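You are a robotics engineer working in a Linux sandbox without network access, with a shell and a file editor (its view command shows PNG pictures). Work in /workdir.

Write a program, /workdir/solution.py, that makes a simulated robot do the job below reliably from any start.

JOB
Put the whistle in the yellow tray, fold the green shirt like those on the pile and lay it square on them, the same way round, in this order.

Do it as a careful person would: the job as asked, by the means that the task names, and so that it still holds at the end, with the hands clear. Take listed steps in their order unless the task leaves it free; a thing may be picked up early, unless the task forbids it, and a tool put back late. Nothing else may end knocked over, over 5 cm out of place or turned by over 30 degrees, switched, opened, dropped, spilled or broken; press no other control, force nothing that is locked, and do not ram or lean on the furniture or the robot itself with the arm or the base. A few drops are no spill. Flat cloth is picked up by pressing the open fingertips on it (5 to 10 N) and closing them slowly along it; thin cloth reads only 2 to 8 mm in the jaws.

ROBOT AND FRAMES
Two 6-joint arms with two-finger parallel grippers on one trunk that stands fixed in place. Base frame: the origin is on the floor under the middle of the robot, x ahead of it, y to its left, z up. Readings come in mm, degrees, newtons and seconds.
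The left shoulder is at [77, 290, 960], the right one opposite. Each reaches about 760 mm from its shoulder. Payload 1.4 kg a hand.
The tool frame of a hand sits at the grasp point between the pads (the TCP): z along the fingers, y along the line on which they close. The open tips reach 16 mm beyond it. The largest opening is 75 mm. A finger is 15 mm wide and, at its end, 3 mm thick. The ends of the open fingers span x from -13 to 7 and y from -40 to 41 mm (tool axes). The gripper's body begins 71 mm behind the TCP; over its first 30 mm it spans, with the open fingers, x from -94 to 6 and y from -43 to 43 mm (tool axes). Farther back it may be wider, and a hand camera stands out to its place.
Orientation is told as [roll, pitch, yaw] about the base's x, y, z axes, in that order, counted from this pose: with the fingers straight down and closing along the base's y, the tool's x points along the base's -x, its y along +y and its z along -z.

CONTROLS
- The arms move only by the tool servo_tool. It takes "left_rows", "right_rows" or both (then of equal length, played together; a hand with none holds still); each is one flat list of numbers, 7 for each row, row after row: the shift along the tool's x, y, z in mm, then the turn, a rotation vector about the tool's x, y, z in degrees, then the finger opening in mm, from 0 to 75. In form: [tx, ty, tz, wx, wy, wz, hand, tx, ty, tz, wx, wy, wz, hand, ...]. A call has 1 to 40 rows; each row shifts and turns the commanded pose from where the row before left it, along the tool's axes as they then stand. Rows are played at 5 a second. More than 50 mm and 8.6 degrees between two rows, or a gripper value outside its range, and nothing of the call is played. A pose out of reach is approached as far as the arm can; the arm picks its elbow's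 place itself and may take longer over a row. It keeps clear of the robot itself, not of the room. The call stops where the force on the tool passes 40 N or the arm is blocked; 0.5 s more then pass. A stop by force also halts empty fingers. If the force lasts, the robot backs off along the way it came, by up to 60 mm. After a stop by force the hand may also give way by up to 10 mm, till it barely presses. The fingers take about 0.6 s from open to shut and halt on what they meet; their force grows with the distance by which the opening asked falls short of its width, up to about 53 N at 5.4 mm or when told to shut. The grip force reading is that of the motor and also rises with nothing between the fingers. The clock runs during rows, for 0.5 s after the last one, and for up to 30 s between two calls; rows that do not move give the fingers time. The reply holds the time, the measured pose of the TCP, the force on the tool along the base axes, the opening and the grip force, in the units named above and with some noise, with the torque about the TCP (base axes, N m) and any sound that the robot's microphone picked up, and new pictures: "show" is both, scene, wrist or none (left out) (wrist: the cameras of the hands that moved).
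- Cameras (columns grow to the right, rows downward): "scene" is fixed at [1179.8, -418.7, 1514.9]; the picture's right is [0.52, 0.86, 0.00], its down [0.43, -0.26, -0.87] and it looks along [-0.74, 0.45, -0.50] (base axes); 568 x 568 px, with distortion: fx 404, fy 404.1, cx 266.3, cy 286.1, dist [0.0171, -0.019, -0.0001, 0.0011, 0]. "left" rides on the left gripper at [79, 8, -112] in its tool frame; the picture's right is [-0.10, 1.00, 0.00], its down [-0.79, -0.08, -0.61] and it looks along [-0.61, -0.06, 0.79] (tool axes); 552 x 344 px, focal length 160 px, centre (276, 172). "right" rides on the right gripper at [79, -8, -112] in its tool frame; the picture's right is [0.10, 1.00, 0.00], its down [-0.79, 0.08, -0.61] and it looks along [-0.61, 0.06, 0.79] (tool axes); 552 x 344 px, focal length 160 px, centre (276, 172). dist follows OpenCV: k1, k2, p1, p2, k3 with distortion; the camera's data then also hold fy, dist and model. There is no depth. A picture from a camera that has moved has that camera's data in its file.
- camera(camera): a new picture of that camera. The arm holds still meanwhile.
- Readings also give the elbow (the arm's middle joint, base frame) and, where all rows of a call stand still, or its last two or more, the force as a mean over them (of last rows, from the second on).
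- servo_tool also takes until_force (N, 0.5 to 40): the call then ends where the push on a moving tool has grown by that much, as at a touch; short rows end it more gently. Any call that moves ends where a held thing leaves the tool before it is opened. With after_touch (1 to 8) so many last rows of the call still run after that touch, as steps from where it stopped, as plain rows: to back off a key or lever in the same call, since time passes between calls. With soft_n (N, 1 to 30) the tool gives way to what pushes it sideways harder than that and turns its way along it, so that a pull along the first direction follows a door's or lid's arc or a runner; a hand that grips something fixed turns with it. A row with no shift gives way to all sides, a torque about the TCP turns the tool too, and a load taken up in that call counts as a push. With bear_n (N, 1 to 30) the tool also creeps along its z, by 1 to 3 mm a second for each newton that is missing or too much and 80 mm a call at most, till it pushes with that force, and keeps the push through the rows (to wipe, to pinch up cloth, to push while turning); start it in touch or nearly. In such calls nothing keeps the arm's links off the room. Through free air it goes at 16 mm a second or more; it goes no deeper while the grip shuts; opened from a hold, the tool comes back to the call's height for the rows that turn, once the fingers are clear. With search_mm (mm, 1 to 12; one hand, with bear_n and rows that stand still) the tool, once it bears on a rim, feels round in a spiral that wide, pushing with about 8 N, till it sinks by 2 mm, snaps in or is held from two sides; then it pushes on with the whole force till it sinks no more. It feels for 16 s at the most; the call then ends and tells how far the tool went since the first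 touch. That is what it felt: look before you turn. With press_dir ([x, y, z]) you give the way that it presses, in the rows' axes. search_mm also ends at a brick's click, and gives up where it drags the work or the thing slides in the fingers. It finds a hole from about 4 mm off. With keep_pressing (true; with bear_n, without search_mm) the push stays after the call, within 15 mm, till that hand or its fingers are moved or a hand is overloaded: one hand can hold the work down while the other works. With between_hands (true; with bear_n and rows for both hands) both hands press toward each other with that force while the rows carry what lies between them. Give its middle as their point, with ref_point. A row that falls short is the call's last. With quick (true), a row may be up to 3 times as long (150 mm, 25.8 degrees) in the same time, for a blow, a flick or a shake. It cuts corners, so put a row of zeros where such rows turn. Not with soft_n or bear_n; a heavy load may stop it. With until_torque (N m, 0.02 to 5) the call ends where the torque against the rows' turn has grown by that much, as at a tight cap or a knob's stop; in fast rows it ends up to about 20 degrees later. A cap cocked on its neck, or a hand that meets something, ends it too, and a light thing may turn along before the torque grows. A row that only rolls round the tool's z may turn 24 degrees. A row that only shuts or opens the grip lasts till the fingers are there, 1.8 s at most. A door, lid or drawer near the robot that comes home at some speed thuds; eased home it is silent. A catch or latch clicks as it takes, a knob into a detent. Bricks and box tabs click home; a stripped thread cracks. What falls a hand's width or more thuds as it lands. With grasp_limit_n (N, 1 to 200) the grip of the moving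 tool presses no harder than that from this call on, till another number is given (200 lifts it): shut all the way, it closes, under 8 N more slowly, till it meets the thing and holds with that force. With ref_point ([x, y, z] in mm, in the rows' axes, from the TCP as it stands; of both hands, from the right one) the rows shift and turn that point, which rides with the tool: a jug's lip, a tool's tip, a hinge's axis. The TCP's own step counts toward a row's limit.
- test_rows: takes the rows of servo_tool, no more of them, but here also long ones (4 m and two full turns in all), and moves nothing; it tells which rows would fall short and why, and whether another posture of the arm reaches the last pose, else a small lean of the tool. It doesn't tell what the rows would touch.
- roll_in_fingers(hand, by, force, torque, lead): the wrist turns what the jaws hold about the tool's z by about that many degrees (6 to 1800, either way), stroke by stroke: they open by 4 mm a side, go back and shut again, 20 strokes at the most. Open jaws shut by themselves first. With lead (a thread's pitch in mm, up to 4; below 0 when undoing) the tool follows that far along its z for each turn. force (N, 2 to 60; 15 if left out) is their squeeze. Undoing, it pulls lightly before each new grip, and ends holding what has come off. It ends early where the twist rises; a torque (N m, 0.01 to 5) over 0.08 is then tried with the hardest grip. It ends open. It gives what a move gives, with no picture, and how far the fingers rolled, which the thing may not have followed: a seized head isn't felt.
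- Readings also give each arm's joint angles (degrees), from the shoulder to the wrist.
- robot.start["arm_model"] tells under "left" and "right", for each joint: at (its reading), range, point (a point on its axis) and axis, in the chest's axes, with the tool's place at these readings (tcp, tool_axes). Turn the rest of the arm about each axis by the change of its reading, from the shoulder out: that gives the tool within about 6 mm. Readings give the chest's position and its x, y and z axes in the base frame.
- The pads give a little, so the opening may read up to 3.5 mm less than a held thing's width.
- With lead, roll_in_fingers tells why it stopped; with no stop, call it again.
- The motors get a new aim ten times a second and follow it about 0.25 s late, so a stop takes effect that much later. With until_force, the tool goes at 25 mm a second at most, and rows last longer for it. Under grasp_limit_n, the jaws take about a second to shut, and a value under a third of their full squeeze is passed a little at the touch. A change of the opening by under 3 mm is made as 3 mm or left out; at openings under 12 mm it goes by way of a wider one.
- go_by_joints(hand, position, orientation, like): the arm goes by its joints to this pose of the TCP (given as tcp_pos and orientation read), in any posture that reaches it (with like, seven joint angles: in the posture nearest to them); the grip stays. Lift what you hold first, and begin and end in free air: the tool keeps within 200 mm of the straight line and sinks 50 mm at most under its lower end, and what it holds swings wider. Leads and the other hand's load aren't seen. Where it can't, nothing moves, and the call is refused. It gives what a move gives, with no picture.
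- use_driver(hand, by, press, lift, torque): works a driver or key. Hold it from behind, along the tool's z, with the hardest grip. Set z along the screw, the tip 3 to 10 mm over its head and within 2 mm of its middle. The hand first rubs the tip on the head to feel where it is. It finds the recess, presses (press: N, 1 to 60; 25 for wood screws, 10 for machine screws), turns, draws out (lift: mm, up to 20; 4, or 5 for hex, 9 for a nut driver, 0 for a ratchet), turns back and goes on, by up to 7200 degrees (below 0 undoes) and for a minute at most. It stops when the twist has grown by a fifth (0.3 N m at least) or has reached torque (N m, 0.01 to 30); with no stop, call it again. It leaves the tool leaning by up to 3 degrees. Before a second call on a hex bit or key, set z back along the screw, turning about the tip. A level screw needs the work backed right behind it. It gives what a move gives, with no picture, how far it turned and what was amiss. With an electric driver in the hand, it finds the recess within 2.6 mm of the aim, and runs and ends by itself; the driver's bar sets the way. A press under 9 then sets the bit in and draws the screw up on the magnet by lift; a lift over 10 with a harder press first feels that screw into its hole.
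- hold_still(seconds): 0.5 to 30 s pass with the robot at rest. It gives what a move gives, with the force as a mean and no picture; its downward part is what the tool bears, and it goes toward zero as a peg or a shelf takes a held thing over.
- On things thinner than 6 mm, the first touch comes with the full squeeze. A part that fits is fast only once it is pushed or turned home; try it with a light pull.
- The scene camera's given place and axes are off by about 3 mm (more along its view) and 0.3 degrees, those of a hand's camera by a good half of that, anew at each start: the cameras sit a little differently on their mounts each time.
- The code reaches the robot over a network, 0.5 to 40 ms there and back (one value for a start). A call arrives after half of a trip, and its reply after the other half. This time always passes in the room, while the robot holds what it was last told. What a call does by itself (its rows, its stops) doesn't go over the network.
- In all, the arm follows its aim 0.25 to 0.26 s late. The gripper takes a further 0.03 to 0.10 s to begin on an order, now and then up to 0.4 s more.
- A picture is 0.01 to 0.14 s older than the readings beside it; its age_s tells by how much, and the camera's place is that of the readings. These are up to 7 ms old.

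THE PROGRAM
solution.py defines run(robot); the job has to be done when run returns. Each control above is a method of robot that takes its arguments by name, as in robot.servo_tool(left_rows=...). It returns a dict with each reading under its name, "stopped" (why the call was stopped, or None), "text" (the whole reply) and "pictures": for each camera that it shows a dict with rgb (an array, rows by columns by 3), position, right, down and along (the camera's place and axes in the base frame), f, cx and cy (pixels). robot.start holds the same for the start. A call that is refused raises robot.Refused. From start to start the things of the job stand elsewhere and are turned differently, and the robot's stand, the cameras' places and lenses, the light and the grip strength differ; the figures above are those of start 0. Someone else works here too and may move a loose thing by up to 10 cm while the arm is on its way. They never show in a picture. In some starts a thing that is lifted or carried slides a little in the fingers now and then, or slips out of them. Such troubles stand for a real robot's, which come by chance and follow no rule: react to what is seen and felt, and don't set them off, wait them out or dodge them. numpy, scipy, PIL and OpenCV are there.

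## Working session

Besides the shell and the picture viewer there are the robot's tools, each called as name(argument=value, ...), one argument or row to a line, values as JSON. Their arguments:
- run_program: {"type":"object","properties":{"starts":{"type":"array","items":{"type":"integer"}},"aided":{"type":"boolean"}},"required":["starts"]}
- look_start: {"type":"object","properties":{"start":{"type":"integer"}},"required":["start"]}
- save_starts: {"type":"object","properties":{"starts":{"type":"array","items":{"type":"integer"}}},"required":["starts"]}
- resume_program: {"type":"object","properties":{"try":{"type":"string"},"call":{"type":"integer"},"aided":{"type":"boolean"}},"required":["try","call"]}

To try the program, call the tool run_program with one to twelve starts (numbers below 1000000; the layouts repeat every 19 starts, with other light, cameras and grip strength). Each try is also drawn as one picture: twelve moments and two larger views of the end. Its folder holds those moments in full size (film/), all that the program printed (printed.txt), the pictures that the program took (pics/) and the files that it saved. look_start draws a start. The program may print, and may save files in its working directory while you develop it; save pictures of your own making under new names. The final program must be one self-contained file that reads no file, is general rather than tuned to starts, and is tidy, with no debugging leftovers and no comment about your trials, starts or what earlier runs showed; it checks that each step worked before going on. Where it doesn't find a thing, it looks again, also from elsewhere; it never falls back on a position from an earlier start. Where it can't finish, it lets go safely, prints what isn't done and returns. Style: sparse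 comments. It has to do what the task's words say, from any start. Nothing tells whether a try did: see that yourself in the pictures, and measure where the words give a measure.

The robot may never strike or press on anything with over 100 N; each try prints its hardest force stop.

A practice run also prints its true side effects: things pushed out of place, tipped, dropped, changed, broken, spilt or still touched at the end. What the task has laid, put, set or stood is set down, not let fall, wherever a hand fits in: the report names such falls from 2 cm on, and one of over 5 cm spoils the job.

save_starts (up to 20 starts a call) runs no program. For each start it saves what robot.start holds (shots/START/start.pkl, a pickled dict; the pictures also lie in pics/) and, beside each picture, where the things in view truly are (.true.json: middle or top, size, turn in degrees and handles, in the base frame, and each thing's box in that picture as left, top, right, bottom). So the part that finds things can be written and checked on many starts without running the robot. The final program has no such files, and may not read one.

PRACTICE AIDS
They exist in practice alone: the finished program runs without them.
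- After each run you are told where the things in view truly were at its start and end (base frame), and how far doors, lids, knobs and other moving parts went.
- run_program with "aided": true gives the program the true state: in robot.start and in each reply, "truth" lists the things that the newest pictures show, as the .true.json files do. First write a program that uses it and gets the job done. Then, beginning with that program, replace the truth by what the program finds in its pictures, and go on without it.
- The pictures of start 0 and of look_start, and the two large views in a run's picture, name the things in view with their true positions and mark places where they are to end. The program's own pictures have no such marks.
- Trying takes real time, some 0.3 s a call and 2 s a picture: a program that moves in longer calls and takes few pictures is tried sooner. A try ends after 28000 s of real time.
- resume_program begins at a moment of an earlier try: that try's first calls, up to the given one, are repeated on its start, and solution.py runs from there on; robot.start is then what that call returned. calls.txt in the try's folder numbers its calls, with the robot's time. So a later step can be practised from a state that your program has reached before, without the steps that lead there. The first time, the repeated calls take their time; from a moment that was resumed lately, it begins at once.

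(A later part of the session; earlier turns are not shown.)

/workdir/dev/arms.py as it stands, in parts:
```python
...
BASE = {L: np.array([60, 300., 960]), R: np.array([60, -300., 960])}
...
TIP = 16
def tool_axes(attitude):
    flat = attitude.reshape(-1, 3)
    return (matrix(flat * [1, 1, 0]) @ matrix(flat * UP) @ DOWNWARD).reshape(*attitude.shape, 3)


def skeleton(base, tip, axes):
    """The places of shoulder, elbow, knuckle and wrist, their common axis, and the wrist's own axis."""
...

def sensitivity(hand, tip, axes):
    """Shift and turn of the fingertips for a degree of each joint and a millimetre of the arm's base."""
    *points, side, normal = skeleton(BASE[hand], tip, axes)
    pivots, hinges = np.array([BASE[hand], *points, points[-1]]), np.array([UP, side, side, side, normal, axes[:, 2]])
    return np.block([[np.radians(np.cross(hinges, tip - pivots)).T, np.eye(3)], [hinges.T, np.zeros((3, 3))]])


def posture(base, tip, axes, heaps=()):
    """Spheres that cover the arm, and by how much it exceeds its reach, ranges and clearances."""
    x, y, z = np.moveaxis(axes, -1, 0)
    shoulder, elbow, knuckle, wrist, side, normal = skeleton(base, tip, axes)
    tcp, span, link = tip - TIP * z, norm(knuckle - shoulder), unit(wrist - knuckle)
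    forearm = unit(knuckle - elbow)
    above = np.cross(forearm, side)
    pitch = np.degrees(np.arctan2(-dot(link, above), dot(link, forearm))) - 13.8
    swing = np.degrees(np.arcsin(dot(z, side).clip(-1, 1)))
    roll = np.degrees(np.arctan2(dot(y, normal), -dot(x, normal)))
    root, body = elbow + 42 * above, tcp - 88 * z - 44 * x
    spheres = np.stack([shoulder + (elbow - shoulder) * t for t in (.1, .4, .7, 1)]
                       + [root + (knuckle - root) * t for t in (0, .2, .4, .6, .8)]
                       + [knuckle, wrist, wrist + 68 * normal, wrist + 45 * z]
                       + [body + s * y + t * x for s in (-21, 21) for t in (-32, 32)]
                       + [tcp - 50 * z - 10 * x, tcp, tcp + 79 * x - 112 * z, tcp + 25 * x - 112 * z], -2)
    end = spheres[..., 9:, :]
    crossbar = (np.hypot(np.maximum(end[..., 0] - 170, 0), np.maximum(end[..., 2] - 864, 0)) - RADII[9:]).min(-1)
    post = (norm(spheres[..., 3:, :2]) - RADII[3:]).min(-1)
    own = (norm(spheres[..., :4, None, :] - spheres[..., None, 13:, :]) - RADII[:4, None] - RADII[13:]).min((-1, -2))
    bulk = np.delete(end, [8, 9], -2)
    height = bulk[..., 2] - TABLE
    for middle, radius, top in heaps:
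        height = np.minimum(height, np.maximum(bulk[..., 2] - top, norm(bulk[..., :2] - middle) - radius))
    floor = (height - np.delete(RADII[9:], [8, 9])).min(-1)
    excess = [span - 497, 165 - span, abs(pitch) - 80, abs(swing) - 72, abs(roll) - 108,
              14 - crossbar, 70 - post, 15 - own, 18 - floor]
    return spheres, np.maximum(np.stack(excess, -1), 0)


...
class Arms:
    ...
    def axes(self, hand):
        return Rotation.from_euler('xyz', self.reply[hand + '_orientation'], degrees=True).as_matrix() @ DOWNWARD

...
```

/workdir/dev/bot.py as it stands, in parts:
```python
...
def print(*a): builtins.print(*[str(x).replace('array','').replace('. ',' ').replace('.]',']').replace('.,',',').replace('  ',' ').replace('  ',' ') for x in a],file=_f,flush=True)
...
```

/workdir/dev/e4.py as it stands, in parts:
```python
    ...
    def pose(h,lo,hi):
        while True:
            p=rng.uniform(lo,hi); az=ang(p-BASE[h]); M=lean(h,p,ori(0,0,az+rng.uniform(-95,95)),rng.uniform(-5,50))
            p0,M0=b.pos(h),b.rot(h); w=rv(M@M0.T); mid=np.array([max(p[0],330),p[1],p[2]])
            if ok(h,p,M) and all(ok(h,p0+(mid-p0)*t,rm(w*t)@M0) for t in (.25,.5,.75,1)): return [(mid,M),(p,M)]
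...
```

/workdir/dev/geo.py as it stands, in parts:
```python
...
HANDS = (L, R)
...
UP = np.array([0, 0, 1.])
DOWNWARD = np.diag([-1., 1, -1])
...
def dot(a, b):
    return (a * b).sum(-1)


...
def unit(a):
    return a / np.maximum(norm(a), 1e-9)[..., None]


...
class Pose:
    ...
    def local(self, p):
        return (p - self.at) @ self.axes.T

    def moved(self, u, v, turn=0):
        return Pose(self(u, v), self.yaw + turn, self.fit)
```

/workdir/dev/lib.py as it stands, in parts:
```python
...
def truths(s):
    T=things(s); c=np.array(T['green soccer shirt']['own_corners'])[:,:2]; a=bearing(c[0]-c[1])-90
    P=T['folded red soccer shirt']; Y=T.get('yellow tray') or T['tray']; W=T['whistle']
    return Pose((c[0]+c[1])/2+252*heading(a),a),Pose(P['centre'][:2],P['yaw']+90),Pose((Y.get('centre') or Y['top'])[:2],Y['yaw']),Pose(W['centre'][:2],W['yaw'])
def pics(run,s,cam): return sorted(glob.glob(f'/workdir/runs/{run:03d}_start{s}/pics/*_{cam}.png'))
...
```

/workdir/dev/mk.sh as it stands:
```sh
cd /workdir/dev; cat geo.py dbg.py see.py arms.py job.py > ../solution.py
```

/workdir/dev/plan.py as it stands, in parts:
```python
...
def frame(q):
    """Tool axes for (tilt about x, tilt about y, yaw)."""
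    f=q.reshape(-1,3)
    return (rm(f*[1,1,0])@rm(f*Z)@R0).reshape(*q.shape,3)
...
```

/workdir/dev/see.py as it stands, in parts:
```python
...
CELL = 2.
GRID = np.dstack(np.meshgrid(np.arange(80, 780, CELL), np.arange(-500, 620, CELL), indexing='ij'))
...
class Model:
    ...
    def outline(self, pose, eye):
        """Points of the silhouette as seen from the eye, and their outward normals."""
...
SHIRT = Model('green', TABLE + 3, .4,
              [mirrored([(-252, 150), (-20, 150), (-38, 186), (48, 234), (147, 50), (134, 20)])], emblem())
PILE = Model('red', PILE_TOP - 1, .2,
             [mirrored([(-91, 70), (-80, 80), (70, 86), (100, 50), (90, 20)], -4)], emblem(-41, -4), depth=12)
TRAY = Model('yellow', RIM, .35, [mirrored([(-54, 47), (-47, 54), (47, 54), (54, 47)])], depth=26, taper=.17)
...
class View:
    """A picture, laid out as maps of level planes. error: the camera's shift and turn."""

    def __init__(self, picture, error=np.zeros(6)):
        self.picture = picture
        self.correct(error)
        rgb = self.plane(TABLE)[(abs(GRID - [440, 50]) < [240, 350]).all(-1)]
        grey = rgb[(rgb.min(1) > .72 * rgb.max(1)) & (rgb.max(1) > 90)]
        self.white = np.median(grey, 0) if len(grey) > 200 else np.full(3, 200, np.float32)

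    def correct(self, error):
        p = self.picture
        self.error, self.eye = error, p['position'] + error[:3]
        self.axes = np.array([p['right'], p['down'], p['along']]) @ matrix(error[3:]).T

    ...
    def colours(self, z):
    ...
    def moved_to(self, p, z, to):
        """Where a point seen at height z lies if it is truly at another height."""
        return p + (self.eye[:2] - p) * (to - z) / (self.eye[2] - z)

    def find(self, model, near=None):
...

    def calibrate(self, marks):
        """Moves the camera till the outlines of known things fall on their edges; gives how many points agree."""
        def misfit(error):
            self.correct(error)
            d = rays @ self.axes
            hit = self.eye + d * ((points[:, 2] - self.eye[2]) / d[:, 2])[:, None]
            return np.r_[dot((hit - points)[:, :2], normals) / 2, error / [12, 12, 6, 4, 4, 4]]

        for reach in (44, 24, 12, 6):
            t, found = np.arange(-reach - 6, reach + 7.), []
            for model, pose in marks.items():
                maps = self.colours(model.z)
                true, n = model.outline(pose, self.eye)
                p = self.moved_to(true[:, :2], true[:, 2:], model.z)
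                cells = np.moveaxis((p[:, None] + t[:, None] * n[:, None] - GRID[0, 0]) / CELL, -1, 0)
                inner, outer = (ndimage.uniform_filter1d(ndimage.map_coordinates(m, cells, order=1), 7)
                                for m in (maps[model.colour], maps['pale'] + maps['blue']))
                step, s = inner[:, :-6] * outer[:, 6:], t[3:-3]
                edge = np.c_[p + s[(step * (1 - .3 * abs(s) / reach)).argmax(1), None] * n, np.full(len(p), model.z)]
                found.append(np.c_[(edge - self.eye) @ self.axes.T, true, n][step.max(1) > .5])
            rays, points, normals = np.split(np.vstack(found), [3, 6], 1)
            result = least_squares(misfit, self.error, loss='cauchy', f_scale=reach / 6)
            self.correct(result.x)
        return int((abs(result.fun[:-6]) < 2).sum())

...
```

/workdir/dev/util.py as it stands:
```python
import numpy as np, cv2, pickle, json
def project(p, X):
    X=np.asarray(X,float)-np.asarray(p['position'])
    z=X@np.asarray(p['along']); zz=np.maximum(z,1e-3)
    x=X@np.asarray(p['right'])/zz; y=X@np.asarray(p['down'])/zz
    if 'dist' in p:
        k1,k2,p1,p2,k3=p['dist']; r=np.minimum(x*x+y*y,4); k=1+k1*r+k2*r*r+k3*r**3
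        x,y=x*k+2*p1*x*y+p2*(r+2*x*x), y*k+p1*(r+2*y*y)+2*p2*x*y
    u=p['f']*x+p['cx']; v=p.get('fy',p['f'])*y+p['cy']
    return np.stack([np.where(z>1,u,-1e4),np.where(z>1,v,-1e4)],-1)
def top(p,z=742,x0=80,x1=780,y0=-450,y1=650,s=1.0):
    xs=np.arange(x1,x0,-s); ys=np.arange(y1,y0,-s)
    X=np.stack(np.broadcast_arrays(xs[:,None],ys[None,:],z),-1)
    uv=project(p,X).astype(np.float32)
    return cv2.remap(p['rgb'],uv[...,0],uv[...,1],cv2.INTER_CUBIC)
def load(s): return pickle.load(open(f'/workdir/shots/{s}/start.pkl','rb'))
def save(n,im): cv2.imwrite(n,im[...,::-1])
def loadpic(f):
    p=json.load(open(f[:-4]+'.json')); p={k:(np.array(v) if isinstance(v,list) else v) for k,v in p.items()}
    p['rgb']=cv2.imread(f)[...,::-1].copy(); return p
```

```bash
cd /workdir/dev; cat dbg.py; cat fake.py; cat res.py; cat lib.py; cat /tmp/g.py
```

```text
import builtins, time
np.set_printoptions(precision=0,suppress=True,linewidth=200)
_f=open('log.txt','w'); _T=[0]
Pose.__repr__=lambda s:'(%.0f %.0f %.0fd f%.2f)'%(*s.at,s.yaw,s.fit)
def log(*a): builtins.print('t%.0f'%_T[0],*[' '.join(('%.1f'%x if isinstance(x,float) else str(x)).replace('array','').replace('. ',' ').replace('.]',']').replace('.,',',').split()).replace('[ ','[') for x in a],file=_f,flush=True)
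def note(r):
    _T[0]=r['time']
    t=' | '.join(l for l in r['text'].split('\n') if not l.startswith(('left_','right_','time','chest','left joints allow','right joints allow','stops so','pictures')))[:220]
    if t: log('TEXT',t)
def check_plan(s,paths,att):
    C={h:posture(h,paths[h],tool_axes(att[h]),s.heaps) for h in paths}
    B={h:C[h][0] if h in C else posture(h,s.tip(h)[None],s.axes(h)[None])[0] for h in HANDS}
    gap=gaps(B[L],B[R]).min(); bad={h:c[1].max(0) for h,c in C.items() if c[1].max()>5}
    if gap<20 or bad: log('PLAN gap %.0f'%gap,bad,{h:P[-1] for h,P in paths.items()})
def truth(r,name): return next((t for t in r.get('truth',[]) if t['name']==name),None)
def report(r,j):
    t=truth(r,'green soccer shirt'); p=truth(r,'folded red soccer shirt') or truth(j.robot.start,'folded red soccer shirt')
    if t and p:
        P=Pose(p['centre'][:2],p['yaw']+90)
        log('TRUTH corners',*P.local(np.array(t['corners'])[:,:2]),'neck',P.local(np.array(t['neck'][:2])),'top',t['top_z'])
def shot(view,pose,z,name,half=(150,150),box=False,at=(0,0)):
    k=min(half)/150; us=np.arange(half[0],-half[0],-k)+at[0]; vs=np.arange(half[1],-half[1],-k)+at[1]
    uv=np.dstack(np.meshgrid(us,vs,indexing='ij')); X=np.dstack([pose.at+uv@pose.axes,np.full(uv.shape[:2],z)])
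    im=cv2.remap(np.ascontiguousarray(view.picture['rgb']),view.pixels(X),None,cv2.INTER_CUBIC)
    px=lambda u,v:(int((vs[0]-v)/k),int((us[0]-u)/k))
    if box:
        for m,c in ((0,(0,0,255)),(25,(255,0,255))): cv2.rectangle(im,px(99.5+m,90+m),px(-99.5-m,-90-m),c)
        cv2.line(im,px(130,0),px(110,0),(0,0,255))
    cv2.imwrite(name+'.png',im[...,::-1])


import pickle
_K=[]
def keep(r,cam,arms):
    _K.append((cam,{k:v for k,v in r.items() if k!='pictures'},{k:v for k,v in r['pictures'][cam].items() if k!='rgb'},cv2.imencode('.png',r['pictures'][cam]['rgb'])[1] if cam!='scene' else None)); pickle.dump(_K,open('keep.pkl','wb'))
def compare(j):
    t=truth(j.robot.start,'green soccer shirt'); p=truth(j.robot.start,'folded red soccer shirt')
    if t and p:
        c=np.array(t['own_corners'])[:,:2]; a=bearing(c[0]-c[1])-90
        log('map-truth',j.map[SHIRT].at-(c[0]+c[1])/2-252*heading(a),j.map[PILE].at-p['centre'][:2])
PAT=True
def finale(j):
    j.view('scene'); report(_K[-1][1],j)
    if PAT and truth(j.robot.start,'green soccer shirt'):
        A=j.arms; P=j.map[PILE]
        try:
            for u,v in ((-60,55),(-60,-55)):
                spot=P(u,v,PILE_TOP+50); end=A.settle({R:P(u,v,PILE_TOP+10)},{R:P.yaw*UP},[R])[1]
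                A.move({R:[A.rise(R),spot+50*UP,spot,spot-25*UP]},end=end,grip={R:30},step=30)
                A.fingers([R],[30]*15,bear_n=6,press_dir=(A.axes(R).T@-UP).tolist()); z=A.tip(R)[2]
                A.move({R:[spot+60*UP]}); A.grip[R]=30; j.view('scene'); log('pat',z); report(_K[-1][1],j)
            shot(j.look_down({R:j.stations[R]})[R],P,PILE_TOP+18,'pat',box=True); A.park()
        except Trouble as e: log('pat',e)
    log('cpu',time.process_time())


import sys,json,pickle,numpy as np,os,cv2
from scipy.spatial.transform import Rotation as Rot
os.makedirs('/tmp/fake',exist_ok=True); src=open('/workdir/solution.py').read(); os.chdir('/tmp/fake')
ns={}; exec(src,ns); R0=np.diag([-1.,1,-1])
ori=lambda *a:Rot.from_euler('xyz',a,degrees=True).as_matrix()@R0
eul=lambda M:Rot.from_matrix(M@R0).as_euler('xyz',degrees=True)
class Fake:
    class Refused(Exception): pass
    def __init__(s,n):
        s.start=pickle.load(open(f'/workdir/shots/{n}/start.pkl','rb')); s.start['truth']=json.load(open(f'/workdir/shots/{n}/pics/000_scene.true.json'))['things']; s.st=dict(s.start,text='',stopped=None)
        s.V=ns['View'](s.start['pictures']['scene'])
    def camera(s,camera):
        p=dict(s.start['pictures'][camera])
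        if camera!='scene':
            g=1 if camera=='left' else -1; M=ori(*s.st[camera+'_orientation']); p['position']=s.st[camera+'_tcp_pos']+M@[79,8*g,-112]
            p['right'],p['down'],p['along']=[M@a for a in ([-.1*g,.995,0],[-.79,-.08*g,-.61],[-.61,-.06*g,.79])]
            x,y=np.meshgrid((np.arange(552)-276)/160,(np.arange(344)-172)/160); d=x[...,None]*p['right']+y[...,None]*p['down']+p['along']
            hit=lambda z:cv2.remap(s.V.picture['rgb'],s.V.pixels(p['position']+d*((z-p['position'][2])/np.minimum(d[...,2:],-1e-3))),None,cv2.INTER_LINEAR)
            p['rgb']=hit(746)
        return dict(s.st,pictures={camera:p})
    def servo_tool(s,**k):
        s.st=dict(s.st); n=0
        for h in('left','right'):
            if h+'_rows' not in k: continue
            r=np.reshape(k[h+'_rows'],(-1,7)); n=len(r); assert n<=40
            p=np.array(s.st[h+'_tcp_pos']); M=ori(*s.st[h+'_orientation'])
            for x in r:
                assert np.linalg.norm(x[:3])<=50 and np.linalg.norm(x[3:6])<=8.6
                p=p+M@x[:3]; M=M@ns['matrix'](x[3:6])
            s.st[h+'_tcp_pos']=list(p); s.st[h+'_orientation']=list(eul(M)); s.st[h+'_gripper_width']=max(22 if k.get('grasp_limit_n',200)<100 or 20<s.st[h+'_gripper_width']<23 else 6,r[-1,6])
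        s.st['time']+=.5+.2*n
        return s.st
J=ns['Job']; J.put_whistle=lambda j:j.move_whistle(j.find_whistle()[0])
def fh(j): j.look_down({'left':j.stations['left']}); return j.fold.moved(43,0),-55
J.find_half=fh; ns['PAT']=False
oc=ns['View'].calibrate; ns['View'].calibrate=lambda v,m:99
for n in sys.argv[1:]:
    ns['log']('=== start',n); ns['run'](Fake(n))
import sys,glob,cv2,numpy as np
# res.py RUN name... : sheet of the pictures that the runs saved
runs=sorted(glob.glob(f'/workdir/runs/{int(sys.argv[1]):03d}_*'),key=lambda r:int(r.split('start')[-1])); cells=[]
for r in runs:
    ims=[]
    for n in sys.argv[2:]:
        im=cv2.imread(f'{r}/{n}.png'); ims.append(im if im is not None else np.zeros((300,520 if n.startswith('half') else 300,3),np.uint8))
    im=np.hstack(ims); cv2.putText(im,r.split('start')[-1],(4,20),0,.7,(255,0,255),2); cells.append(im)
C=max(1,1700//cells[0].shape[1])
while len(cells)%C: cells.append(cells[0]*0)
cv2.imwrite('/workdir/dev/t.png',np.vstack([np.hstack(cells[i:i+C]) for i in range(0,len(cells),C)]))
import os
_d=os.getcwd(); os.makedirs('/tmp/fake',exist_ok=True); os.chdir('/tmp/fake')
exec(''.join(open('/workdir/dev/'+f+'.py').read() for f in ('geo','dbg','see','arms','job')))
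os.chdir(_d)
from util import load,loadpic,save
import json,glob
def things(s): return {t['name']:t for t in json.load(open(f'/workdir/shots/{s%19}/pics/000_scene.true.json'))['things']}
def truths(s):
    T=things(s); c=np.array(T['green soccer shirt']['own_corners'])[:,:2]; a=bearing(c[0]-c[1])-90
    P=T['folded red soccer shirt']; Y=T.get('yellow tray') or T['tray']; W=T['whistle']
    return Pose((c[0]+c[1])/2+252*heading(a),a),Pose(P['centre'][:2],P['yaw']+90),Pose((Y.get('centre') or Y['top'])[:2],Y['yaw']),Pose(W['centre'][:2],W['yaw'])
def pics(run,s,cam): return sorted(glob.glob(f'/workdir/runs/{run:03d}_start{s}/pics/*_{cam}.png'))
def tool_of(pic,h):
    g=1 if h==L else -1; C=np.array([[-.1*g,.995,0],[-.79,-.08*g,-.61],[-.61,-.06*g,.79]]); U,_,Vt=np.linalg.svd(np.array([pic['right'],pic['down'],pic['along']]).T@C); M=U@Vt
    return pic['position']+M@[-79,-8*g,128],M
exec(open('lib.py').read())
import pickle
D=pickle.load(open('/tmp/D.pkl','rb'))
def rms(x): return np.sqrt((np.array(x)**2).mean(0)).round(1).tolist()
S={k:[sensitivity(k[1],x[3]*1.,tool_axes(x[4])) for x in d] for k,d in D.items()}
W=np.array([2,2,2,.4,.4,.3]); rng=np.random.default_rng(0)
def solve(s,idx,nom,sq,st,c):
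    rows,rhs=[],[]
    for i,h in enumerate(HANDS):
        blk=lambda M,C=None:np.c_[M*(i==0),M*(i==1),np.zeros((len(M),2)) if C is None else C]
        for j in idx[h]: rows.append(blk(S[s,h][j],np.eye(6,2))/W[:,None]); rhs.append((D[s,h][j][1]+np.r_[c,0,0,0,0])/W)
        rows.append(blk(sensitivity(h,BASE[h]+nom,DOWNWARD)[:3])/st); rhs.append(np.array([5,1,3])/st)
        rows.append(blk(np.eye(6,9)/sq[:,None])); rhs.append(np.zeros(6))
    rows.append(np.c_[np.zeros((2,18)),np.eye(2)/12]); rhs.append(np.zeros(2))
    return np.linalg.lstsq(np.vstack(rows),np.concatenate(rhs),rcond=None)[0]
for idx in ({L:[0],R:[0]},{L:[0],R:[0,1]},{L:[0],R:[0,2]},{L:[0,1],R:[0,2]},{L:[0,4],R:[0,2]},{L:range(8),R:range(8)}):
  for nom in ([300,0,-30],[380,0,-150]):
    res={L:[],R:[]};C=[]
    for s in [28,23,22,30,26,36]:
        c=rng.normal(0,10,2); q=solve(s,idx,np.array(nom,float),np.array([.8,1,1,3,2,2]),3.,c); C.append(q[18:]-c)
        for i,h in enumerate(HANDS): res[h]+=[x[1]+np.r_[c-q[18:],0,0,0,0]-M@q[9*i:9*i+9] for x,M in zip(D[s,h][1:-1],S[s,h][1:-1])]
    print(idx,nom,'c',rms(C),'L',rms(res[L]),'R',rms(res[R]),np.mean(res[R],0).round(1)[:3].tolist())
pic=loadpic(pics(13,23,'scene')[1]); v=View(pic); im=np.ascontiguousarray(cv2.resize(pic['rgb'],None,fx=1.5,fy=1.5))
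for k,q in zip((SHIRT,PILE,TRAY),truths(23)):
    for x in v.pixels(k.outline(q,v.eye)[0]): cv2.circle(im,(int(x[0]*1.5+.7),int(x[1]*1.5+.7)),1,(255,0,255),-1)
save('t.png',im); print({k:x for k,x in pic.items() if k!='rgb'})
```

```bash
cd /workdir/dev; cat e9.py; cat util.py; ls /workdir/runs | tail -30; ls /workdir/runs/014_start28 /workdir/runs/014_start28/pics; cat /workdir/runs/014_start28/log.txt | head -40; ls /tmp/*.py; nproc
```

```text
def run(robot):
    A=Arms(robot); A.park(); v=View(robot.camera(camera='scene')['pictures']['scene']); pile=v.find(PILE); sh=v.find(SHIRT); A.heaps=[(pile.at,120,PILE_TOP)]
    out=[]
    y=sh.at[1]
    P={R:[(pile(0,0,1010),(0,-12,90)),((400,y-130,900),(10,0,88)),((300,y-40,900),(10,-10,50)),((400,y-130,930),(10,0,-75)),(pile(-70,60,950),(0,-30,30)),((480,-150,920),(0,-15,0)),((330,-100,1000),(0,0,45)),((400,-250,960),(0,0,70)),(pile(0,0,1010),(0,-12,90))],
       L:[((360,y-50,965),(0,0,30)),((400,y+130,900),(0,0,-88)),((385,y+20,900),(-11,20,28)),((330,y-50,950),(0,0,0)),(pile(50,90,950),(-35,0,0)),((330,y,1000),(0,0,-45)),((420,y-60,930),(0,0,-90)),((360,y-50,965),(0,0,30))]}
    for h in HANDS:
        for tip,att in P[h]:
            tip=np.array(tip,float); end=A.settle({h:tip},{h:np.array(att,float)})[1]
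            try: A.move({h:[A.rise(h),tip+20*UP,tip]},end=end,step=45)
            except Trouble as e: log(e); continue
            r=robot.camera(camera=h); out.append((h,{k:x for k,x in A.reply.items() if k!='pictures'},r['pictures'][h]))
        A.park()
    pickle.dump((out,robot.start['arm_model']),open('poses.pkl','wb'))
import numpy as np, cv2, pickle, json
def project(p, X):
    X=np.asarray(X,float)-np.asarray(p['position'])
    z=X@np.asarray(p['along']); zz=np.maximum(z,1e-3)
    x=X@np.asarray(p['right'])/zz; y=X@np.asarray(p['down'])/zz
    if 'dist' in p:
        k1,k2,p1,p2,k3=p['dist']; r=np.minimum(x*x+y*y,4); k=1+k1*r+k2*r*r+k3*r**3
        x,y=x*k+2*p1*x*y+p2*(r+2*x*x), y*k+p1*(r+2*y*y)+2*p2*x*y
    u=p['f']*x+p['cx']; v=p.get('fy',p['f'])*y+p['cy']
    return np.stack([np.where(z>1,u,-1e4),np.where(z>1,v,-1e4)],-1)
def top(p,z=742,x0=80,x1=780,y0=-450,y1=650,s=1.0):
    xs=np.arange(x1,x0,-s); ys=np.arange(y1,y0,-s)
    X=np.stack(np.broadcast_arrays(xs[:,None],ys[None,:],z),-1)
    uv=project(p,X).astype(np.float32)
    return cv2.remap(p['rgb'],uv[...,0],uv[...,1],cv2.INTER_CUBIC)
def load(s): return pickle.load(open(f'/workdir/shots/{s}/start.pkl','rb'))
def save(n,im): cv2.imwrite(n,im[...,::-1])
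def loadpic(f):
    p=json.load(open(f[:-4]+'.json')); p={k:(np.array(v) if isinstance(v,list) else v) for k,v in p.items()}
    p['rgb']=cv2.imread(f)[...,::-1].copy(); return p
011_start18
011_start2
011_start5
011_start8
012_start0
012_start10
012_start11
012_start16
012_start18
012_start2
012_start5
012_start8
013_start20
013_start22
013_start23
013_start25
013_start26
013_start28
013_start30
013_start31
013_start32
013_start33
013_start34
013_start36
014_start22
014_start23
014_start26
014_start28
014_start30
014_start36
/workdir/runs/014_start28:
calls.txt
film
film.png
log.txt
pics
poses.pkl
printed.txt
solution.py

/workdir/runs/014_start28/pics:
000_left.json
000_left.png
000_right.json
000_right.png
000_scene.json
000_scene.png
002_scene.json
002_scene.png
004_left.json
004_left.png
007_left.json
007_left.png
010_left.json
010_left.png
012_left.json
012_left.png
014_left.json
014_left.png
017_left.json
017_left.png
019_left.json
019_left.png
022_left.json
022_left.png
026_right.json
026_right.png
028_right.json
028_right.png
030_right.json
030_right.png
033_right.json
033_right.png
035_right.json
035_right.png
038_right.json
038_right.png
040_right.json
040_right.png
042_right.json
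042_right.png
045_right.json
045_right.png
/tmp/a.py
/tmp/b.py
/tmp/c.py
/tmp/d.py
/tmp/e.py
/tmp/f.py
/tmp/g.py
2
```

```bash
cd /workdir/dev; cp see.py see013.py; cp arms.py arms013.py; cp job.py job013.py
python - <<'EOF'
import re
s=open('see.py').read()
i=s.index('    def calibrate(self, marks):')
s=s[:i]+'''    def edge_rays(self, model, pose, reach):
        """Rays to the edges within reach of a thing's outline, with the outline's points and normals in its frame."""
        t, maps = np.arange(-reach - 6, reach + 7.), self.colours(model.z)
        true, n = model.outline(pose, self.eye)
        p = self.moved_to(true[:, :2], true[:, 2:], model.z)
        cells = np.moveaxis((p[:, None] + t[:, None] * n[:, None] - GRID[0, 0]) / CELL, -1, 0)
        inner, outer = (ndimage.uniform_filter1d(ndimage.map_coordinates(m, cells, order=1), 7)
                        for m in (maps[model.colour], maps['pale'] + maps['blue']))
        step, s = inner[:, :-6] * outer[:, 6:], t[3:-3]
        edge = np.c_[p + s[(step * (1 - .3 * abs(s) / reach)).argmax(1), None] * n, np.full(len(p), model.z)]
        found = np.c_[unit(edge - self.eye) @ self.axes.T, pose.local(true[:, :2]), true[:, 2], n @ pose.axes.T]
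        return np.split(found[step.max(1) > .5], [3, 6], 1)

    def misses(self, pose, rays, points, normals):
        """By about how many pixels such rays miss the outline."""
        d = rays @ self.axes
        length = (points[:, 2] - self.eye[2]) / d[:, 2]
        hits = pose.local(self.eye[:2] + length[:, None] * d[:, :2])
        return dot(hits - points[:, :2], normals) * self.picture['f'] / length
'''
s=s.replace('''    """A picture, laid out as maps of level planes. error: the camera's shift and turn."""

    def __init__(self, picture, error=np.zeros(6)):
        self.picture = picture
        self.correct(error)
''','''    """A picture, laid out as maps of level planes. gain turns the robot's errors into the camera's shift and turn."""

    def __init__(self, picture, gain=np.zeros((6, 24)), errors=np.zeros(24)):
        self.picture, self.gain = picture, gain
        self.correct(gain @ errors)
''')
s=s.replace("        self.error, self.eye = error, p['position'] + error[:3]\n","        self.eye = p['position'] + error[:3]\n")
open('see.py','w').write(s)

s=open('arms.py').read()
a=s.index('def sensitivity'); b=s.index('def posture')
s=s[:a]+'''def sensitivity(hand, tip, axes, point):
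    """Shift and turn of a point on the hand for each of the errors."""
    *pivots, side, normal = skeleton(BASE[hand], tip, axes)
    pivots, hinges = np.array([BASE[hand], *pivots, pivots[-1]]), np.array([UP, side, side, side, normal, axes[:, 2]])
    own = np.block([[np.radians(np.cross(hinges, point - pivots)).T, np.eye(3)], [hinges.T, np.zeros((3, 3))]])
    return own @ np.eye(9, 24, 9 * HANDS.index(hand))


'''+s[b:]
open('arms.py','w').write(s)
EOF
cat > cal.py <<'EOF'
# ---------------------------------------------------------------- calibrating
# The errors: for either arm its six joints' offsets and its base's shift, then the scene camera's shift and turn.

SPREAD = np.array([.8, 1, 1, 3, 2, 2, 30, 30, 30] * 2 + [3, 3, 3, .3, .3, .3])
SCENE_GAIN = np.eye(6, 24, 18)


def adjust(views, marks):
    """The errors, and the things' poses, with which their outlines fall on their edges in all views."""
    homes = {h: BASE[h] + [300, 0, -30] for h in HANDS}
    at_home = np.vstack([sensitivity(h, p, DOWNWARD, p)[:3] for h, p in homes.items()])
    spread = np.r_[SPREAD, [20, 20, 6] * len(marks), [2, 2, 2, .4, .4, .3] * len(views)]

    def unpack(x):
        errors, moves, slacks = np.split(x * spread, [24, 24 + 3 * len(marks)])
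        for view, slack in zip(views, slacks.reshape(-1, 6)):
            view.correct(view.gain @ errors + slack)
        return errors, {model: marks[model].moved(*move) for model, move in zip(marks, moves.reshape(-1, 3))}

    def misfit(x):
        errors, poses = unpack(x)
        misses = np.concatenate([view.misses(poses[model], *rays) for view, model, rays in found])
        tempered = misses / (1 + (12 * misses / reach) ** 2) ** .25
        return np.r_[tempered, x, (at_home @ errors - [5, 1, 3] * 2) / 3]

    x = np.zeros(len(spread))
    for reach in (60, 40, 24, 12, 6):
        poses = unpack(x)[1]
        found = [(view, model, view.edge_rays(model, poses[model], reach)) for view in views for model in marks]
        x = least_squares(misfit, x, ftol=1e-3).x
    errors, poses = unpack(x)
    agreeing = [sum((abs(v.misses(poses[model], *rays)) < 1.5).sum() for v, model, rays in found if v is view)
                for view in views]
    return errors, poses, agreeing


EOF
echo 'cd /workdir/dev; cat geo.py dbg.py see.py arms.py cal.py job.py > ../solution.py' > mk.sh
sed -i "s/('geo','dbg','see','arms','job')/('geo','dbg','see','arms','cal','job')/" lib.py
cat > /tmp/h.py <<'EOF'
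exec(open('lib.py').read())
import pickle,time
D=pickle.load(open('/tmp/D.pkl','rb'))
def rms(x): return np.sqrt((np.array(x)**2).mean(0)).round(1).tolist()
def rd(r,h):
    ax=Rotation.from_euler('xyz',r[h+'_orientation'],degrees=True).as_matrix()@DOWNWARD
    return np.array(r[h+'_tcp_pos'])+TIP*ax[:,2],ax
SETS=[{L:[0],R:[0,2]},{L:[0,4],R:[0,2]}]
for idx in SETS:
  res={L:[],R:[]}
  for s in [28,23,22,30,26,36]:
    out,_=pickle.load(open(f'/workdir/runs/014_start{s}/poses.pkl','rb'))
    O={h:[o for o in out if o[0]==h] for h in HANDS}
    sv=View(loadpic(pics(14,s,'scene')[1]),SCENE_GAIN)
    marks={m:sv.find(m) for m in (SHIRT,PILE,TRAY)}
    views=[sv]+[View(O[h][i][2],sensitivity(h,*rd(O[h][i][1],h),O[h][i][2]['position'])) for h in HANDS for i in idx[h]]
    t=time.time(); e,poses,ag=adjust(views,marks); t=time.time()-t
    T=truths(s)
    df=lambda P:np.array([[*(p.at-q.at),(p.yaw-q.yaw+45)%90-45] for p,q in zip(P.values(),T)])
    c=df(poses)[:2,:2].mean(0)
    print(s,'t%.0f'%t,ag,'before',*df(marks),'after',*df(poses))
    for h in HANDS:
        res[h]+=[x[1]+np.r_[c,0,0,0,0]-sensitivity(h,x[3]*1.,tool_axes(x[4]),x[3]*1.)@e for x in D[s,h][1:-1]]
  print(idx,'L',rms(res[L]),np.mean(res[L],0).round(1).tolist(),'R',rms(res[R]),np.mean(res[R],0).round(1).tolist())
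EOF
python - < /tmp/h.py
```

```text
28 t4 [np.int64(247), np.int64(185), np.int64(166), np.int64(82)] before [-19.  -8.   0.] [-19.  -5.  -0.] [-13.  -8.  -0.] after [-2.  4.  0.] [-6. 10. -0.] [-6.  9.  0.]
23 t3 [np.int64(266), np.int64(169), np.int64(193), np.int64(131)] before [7. 3. 0.] [16. 12.  5.] [14.  9.  0.] after [ 1. -1.  0.] [1. 1. 1.] [5. 1. 1.]
22 t2 [np.int64(287), np.int64(187), np.int64(215), np.int64(135)] before [ 7. -2. -0.] [ 8.  4. -1.] [9. 0. 1.] after [3. 2. 0.] [2. 3. 1.] [4. 3. 1.]
30 t3 [np.int64(298), np.int64(174), np.int64(192), np.int64(113)] before [14. -3. -0.] [17.  1. -2.] [16. -3.  0.] after [5. 2. 0.] [3. 3. 0.] [3. 2. 0.]
26 t3 [np.int64(276), np.int64(186), np.int64(212), np.int64(146)] before [-17.   4.  -0.] [-15.   2.  -2.] [-8. -1. -1.] after [ 4. -3. -0.] [ 1. -2.  0.] [ 1. -2.  0.]
36 t2 [np.int64(264), np.int64(174), np.int64(182), np.int64(128)] before [ -7. -18.   0.] [ -7. -13.   0.] [ -3. -17.   1.] after [ 2. -1. -0.] [ 2. -3.  1.] [ 4. -2.  1.]
{'left': [0], 'right': [0, 2]} L [5.3, 5.2, 3.7, 1.1, 1.1, 0.4] [2.9, 2.6, -2.0, -0.6, 0.8, 0.2] R [5.2, 3.7, 3.6, 1.0, 0.8, 0.5] [-1.4, -0.2, 0.7, -0.3, -0.4, -0.1]
28 t4 [np.int64(247), np.int64(174), np.int64(141), np.int64(185), np.int64(83)] before [-19.  -8.   0.] [-19.  -5.  -0.] [-13.  -8.  -0.] after [-2.  3.  0.] [-4.  4.  1.] [-1.  5.  1.]
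23 t4 [np.int64(263), np.int64(178), np.int64(124), np.int64(193), np.int64(129)] before [7. 3. 0.] [16. 12.  5.] [14.  9.  0.] after [ 4. -1.  1.] [2. 2. 1.] [8. 2. 1.]
22 t3 [np.int64(287), np.int64(193), np.int64(125), np.int64(214), np.int64(130)] before [ 7. -2. -0.] [ 8.  4. -1.] [9. 0. 1.] after [4. 1. 0.] [1. 3. 1.] [4. 2. 1.]
30 t4 [np.int64(296), np.int64(172), np.int64(131), np.int64(188), np.int64(116)] before [14. -3. -0.] [17.  1. -2.] [16. -3.  0.] after [ 6.  1. -0.] [2. 4. 1.] [2. 3. 0.]
26 t4 [np.int64(275), np.int64(193), np.int64(143), np.int64(213), np.int64(145)] before [-17.   4.  -0.] [-15.   2.  -2.] [-8. -1. -1.] after [ 4. -2. -0.] [ 0. -0.  1.] [ 1. -1.  0.]
36 t3 [np.int64(273), np.int64(174), np.int64(134), np.int64(184), np.int64(127)] before [ -7. -18.   0.] [ -7. -13.   0.] [ -3. -17.   1.] after [ 4. -2. -0.] [ 2. -1.  1.] [ 5. -1.  1.]
{'left': [0, 4], 'right': [0, 2]} L [4.7, 4.0, 3.9, 1.3, 0.9, 0.4] [2.7, 3.0, -2.0, -1.0, 0.4, 0.0] R [4.6, 3.4, 3.4, 0.7, 0.8, 0.5] [-0.9, -0.9, 0.8, -0.0, -0.3, -0.1]
```

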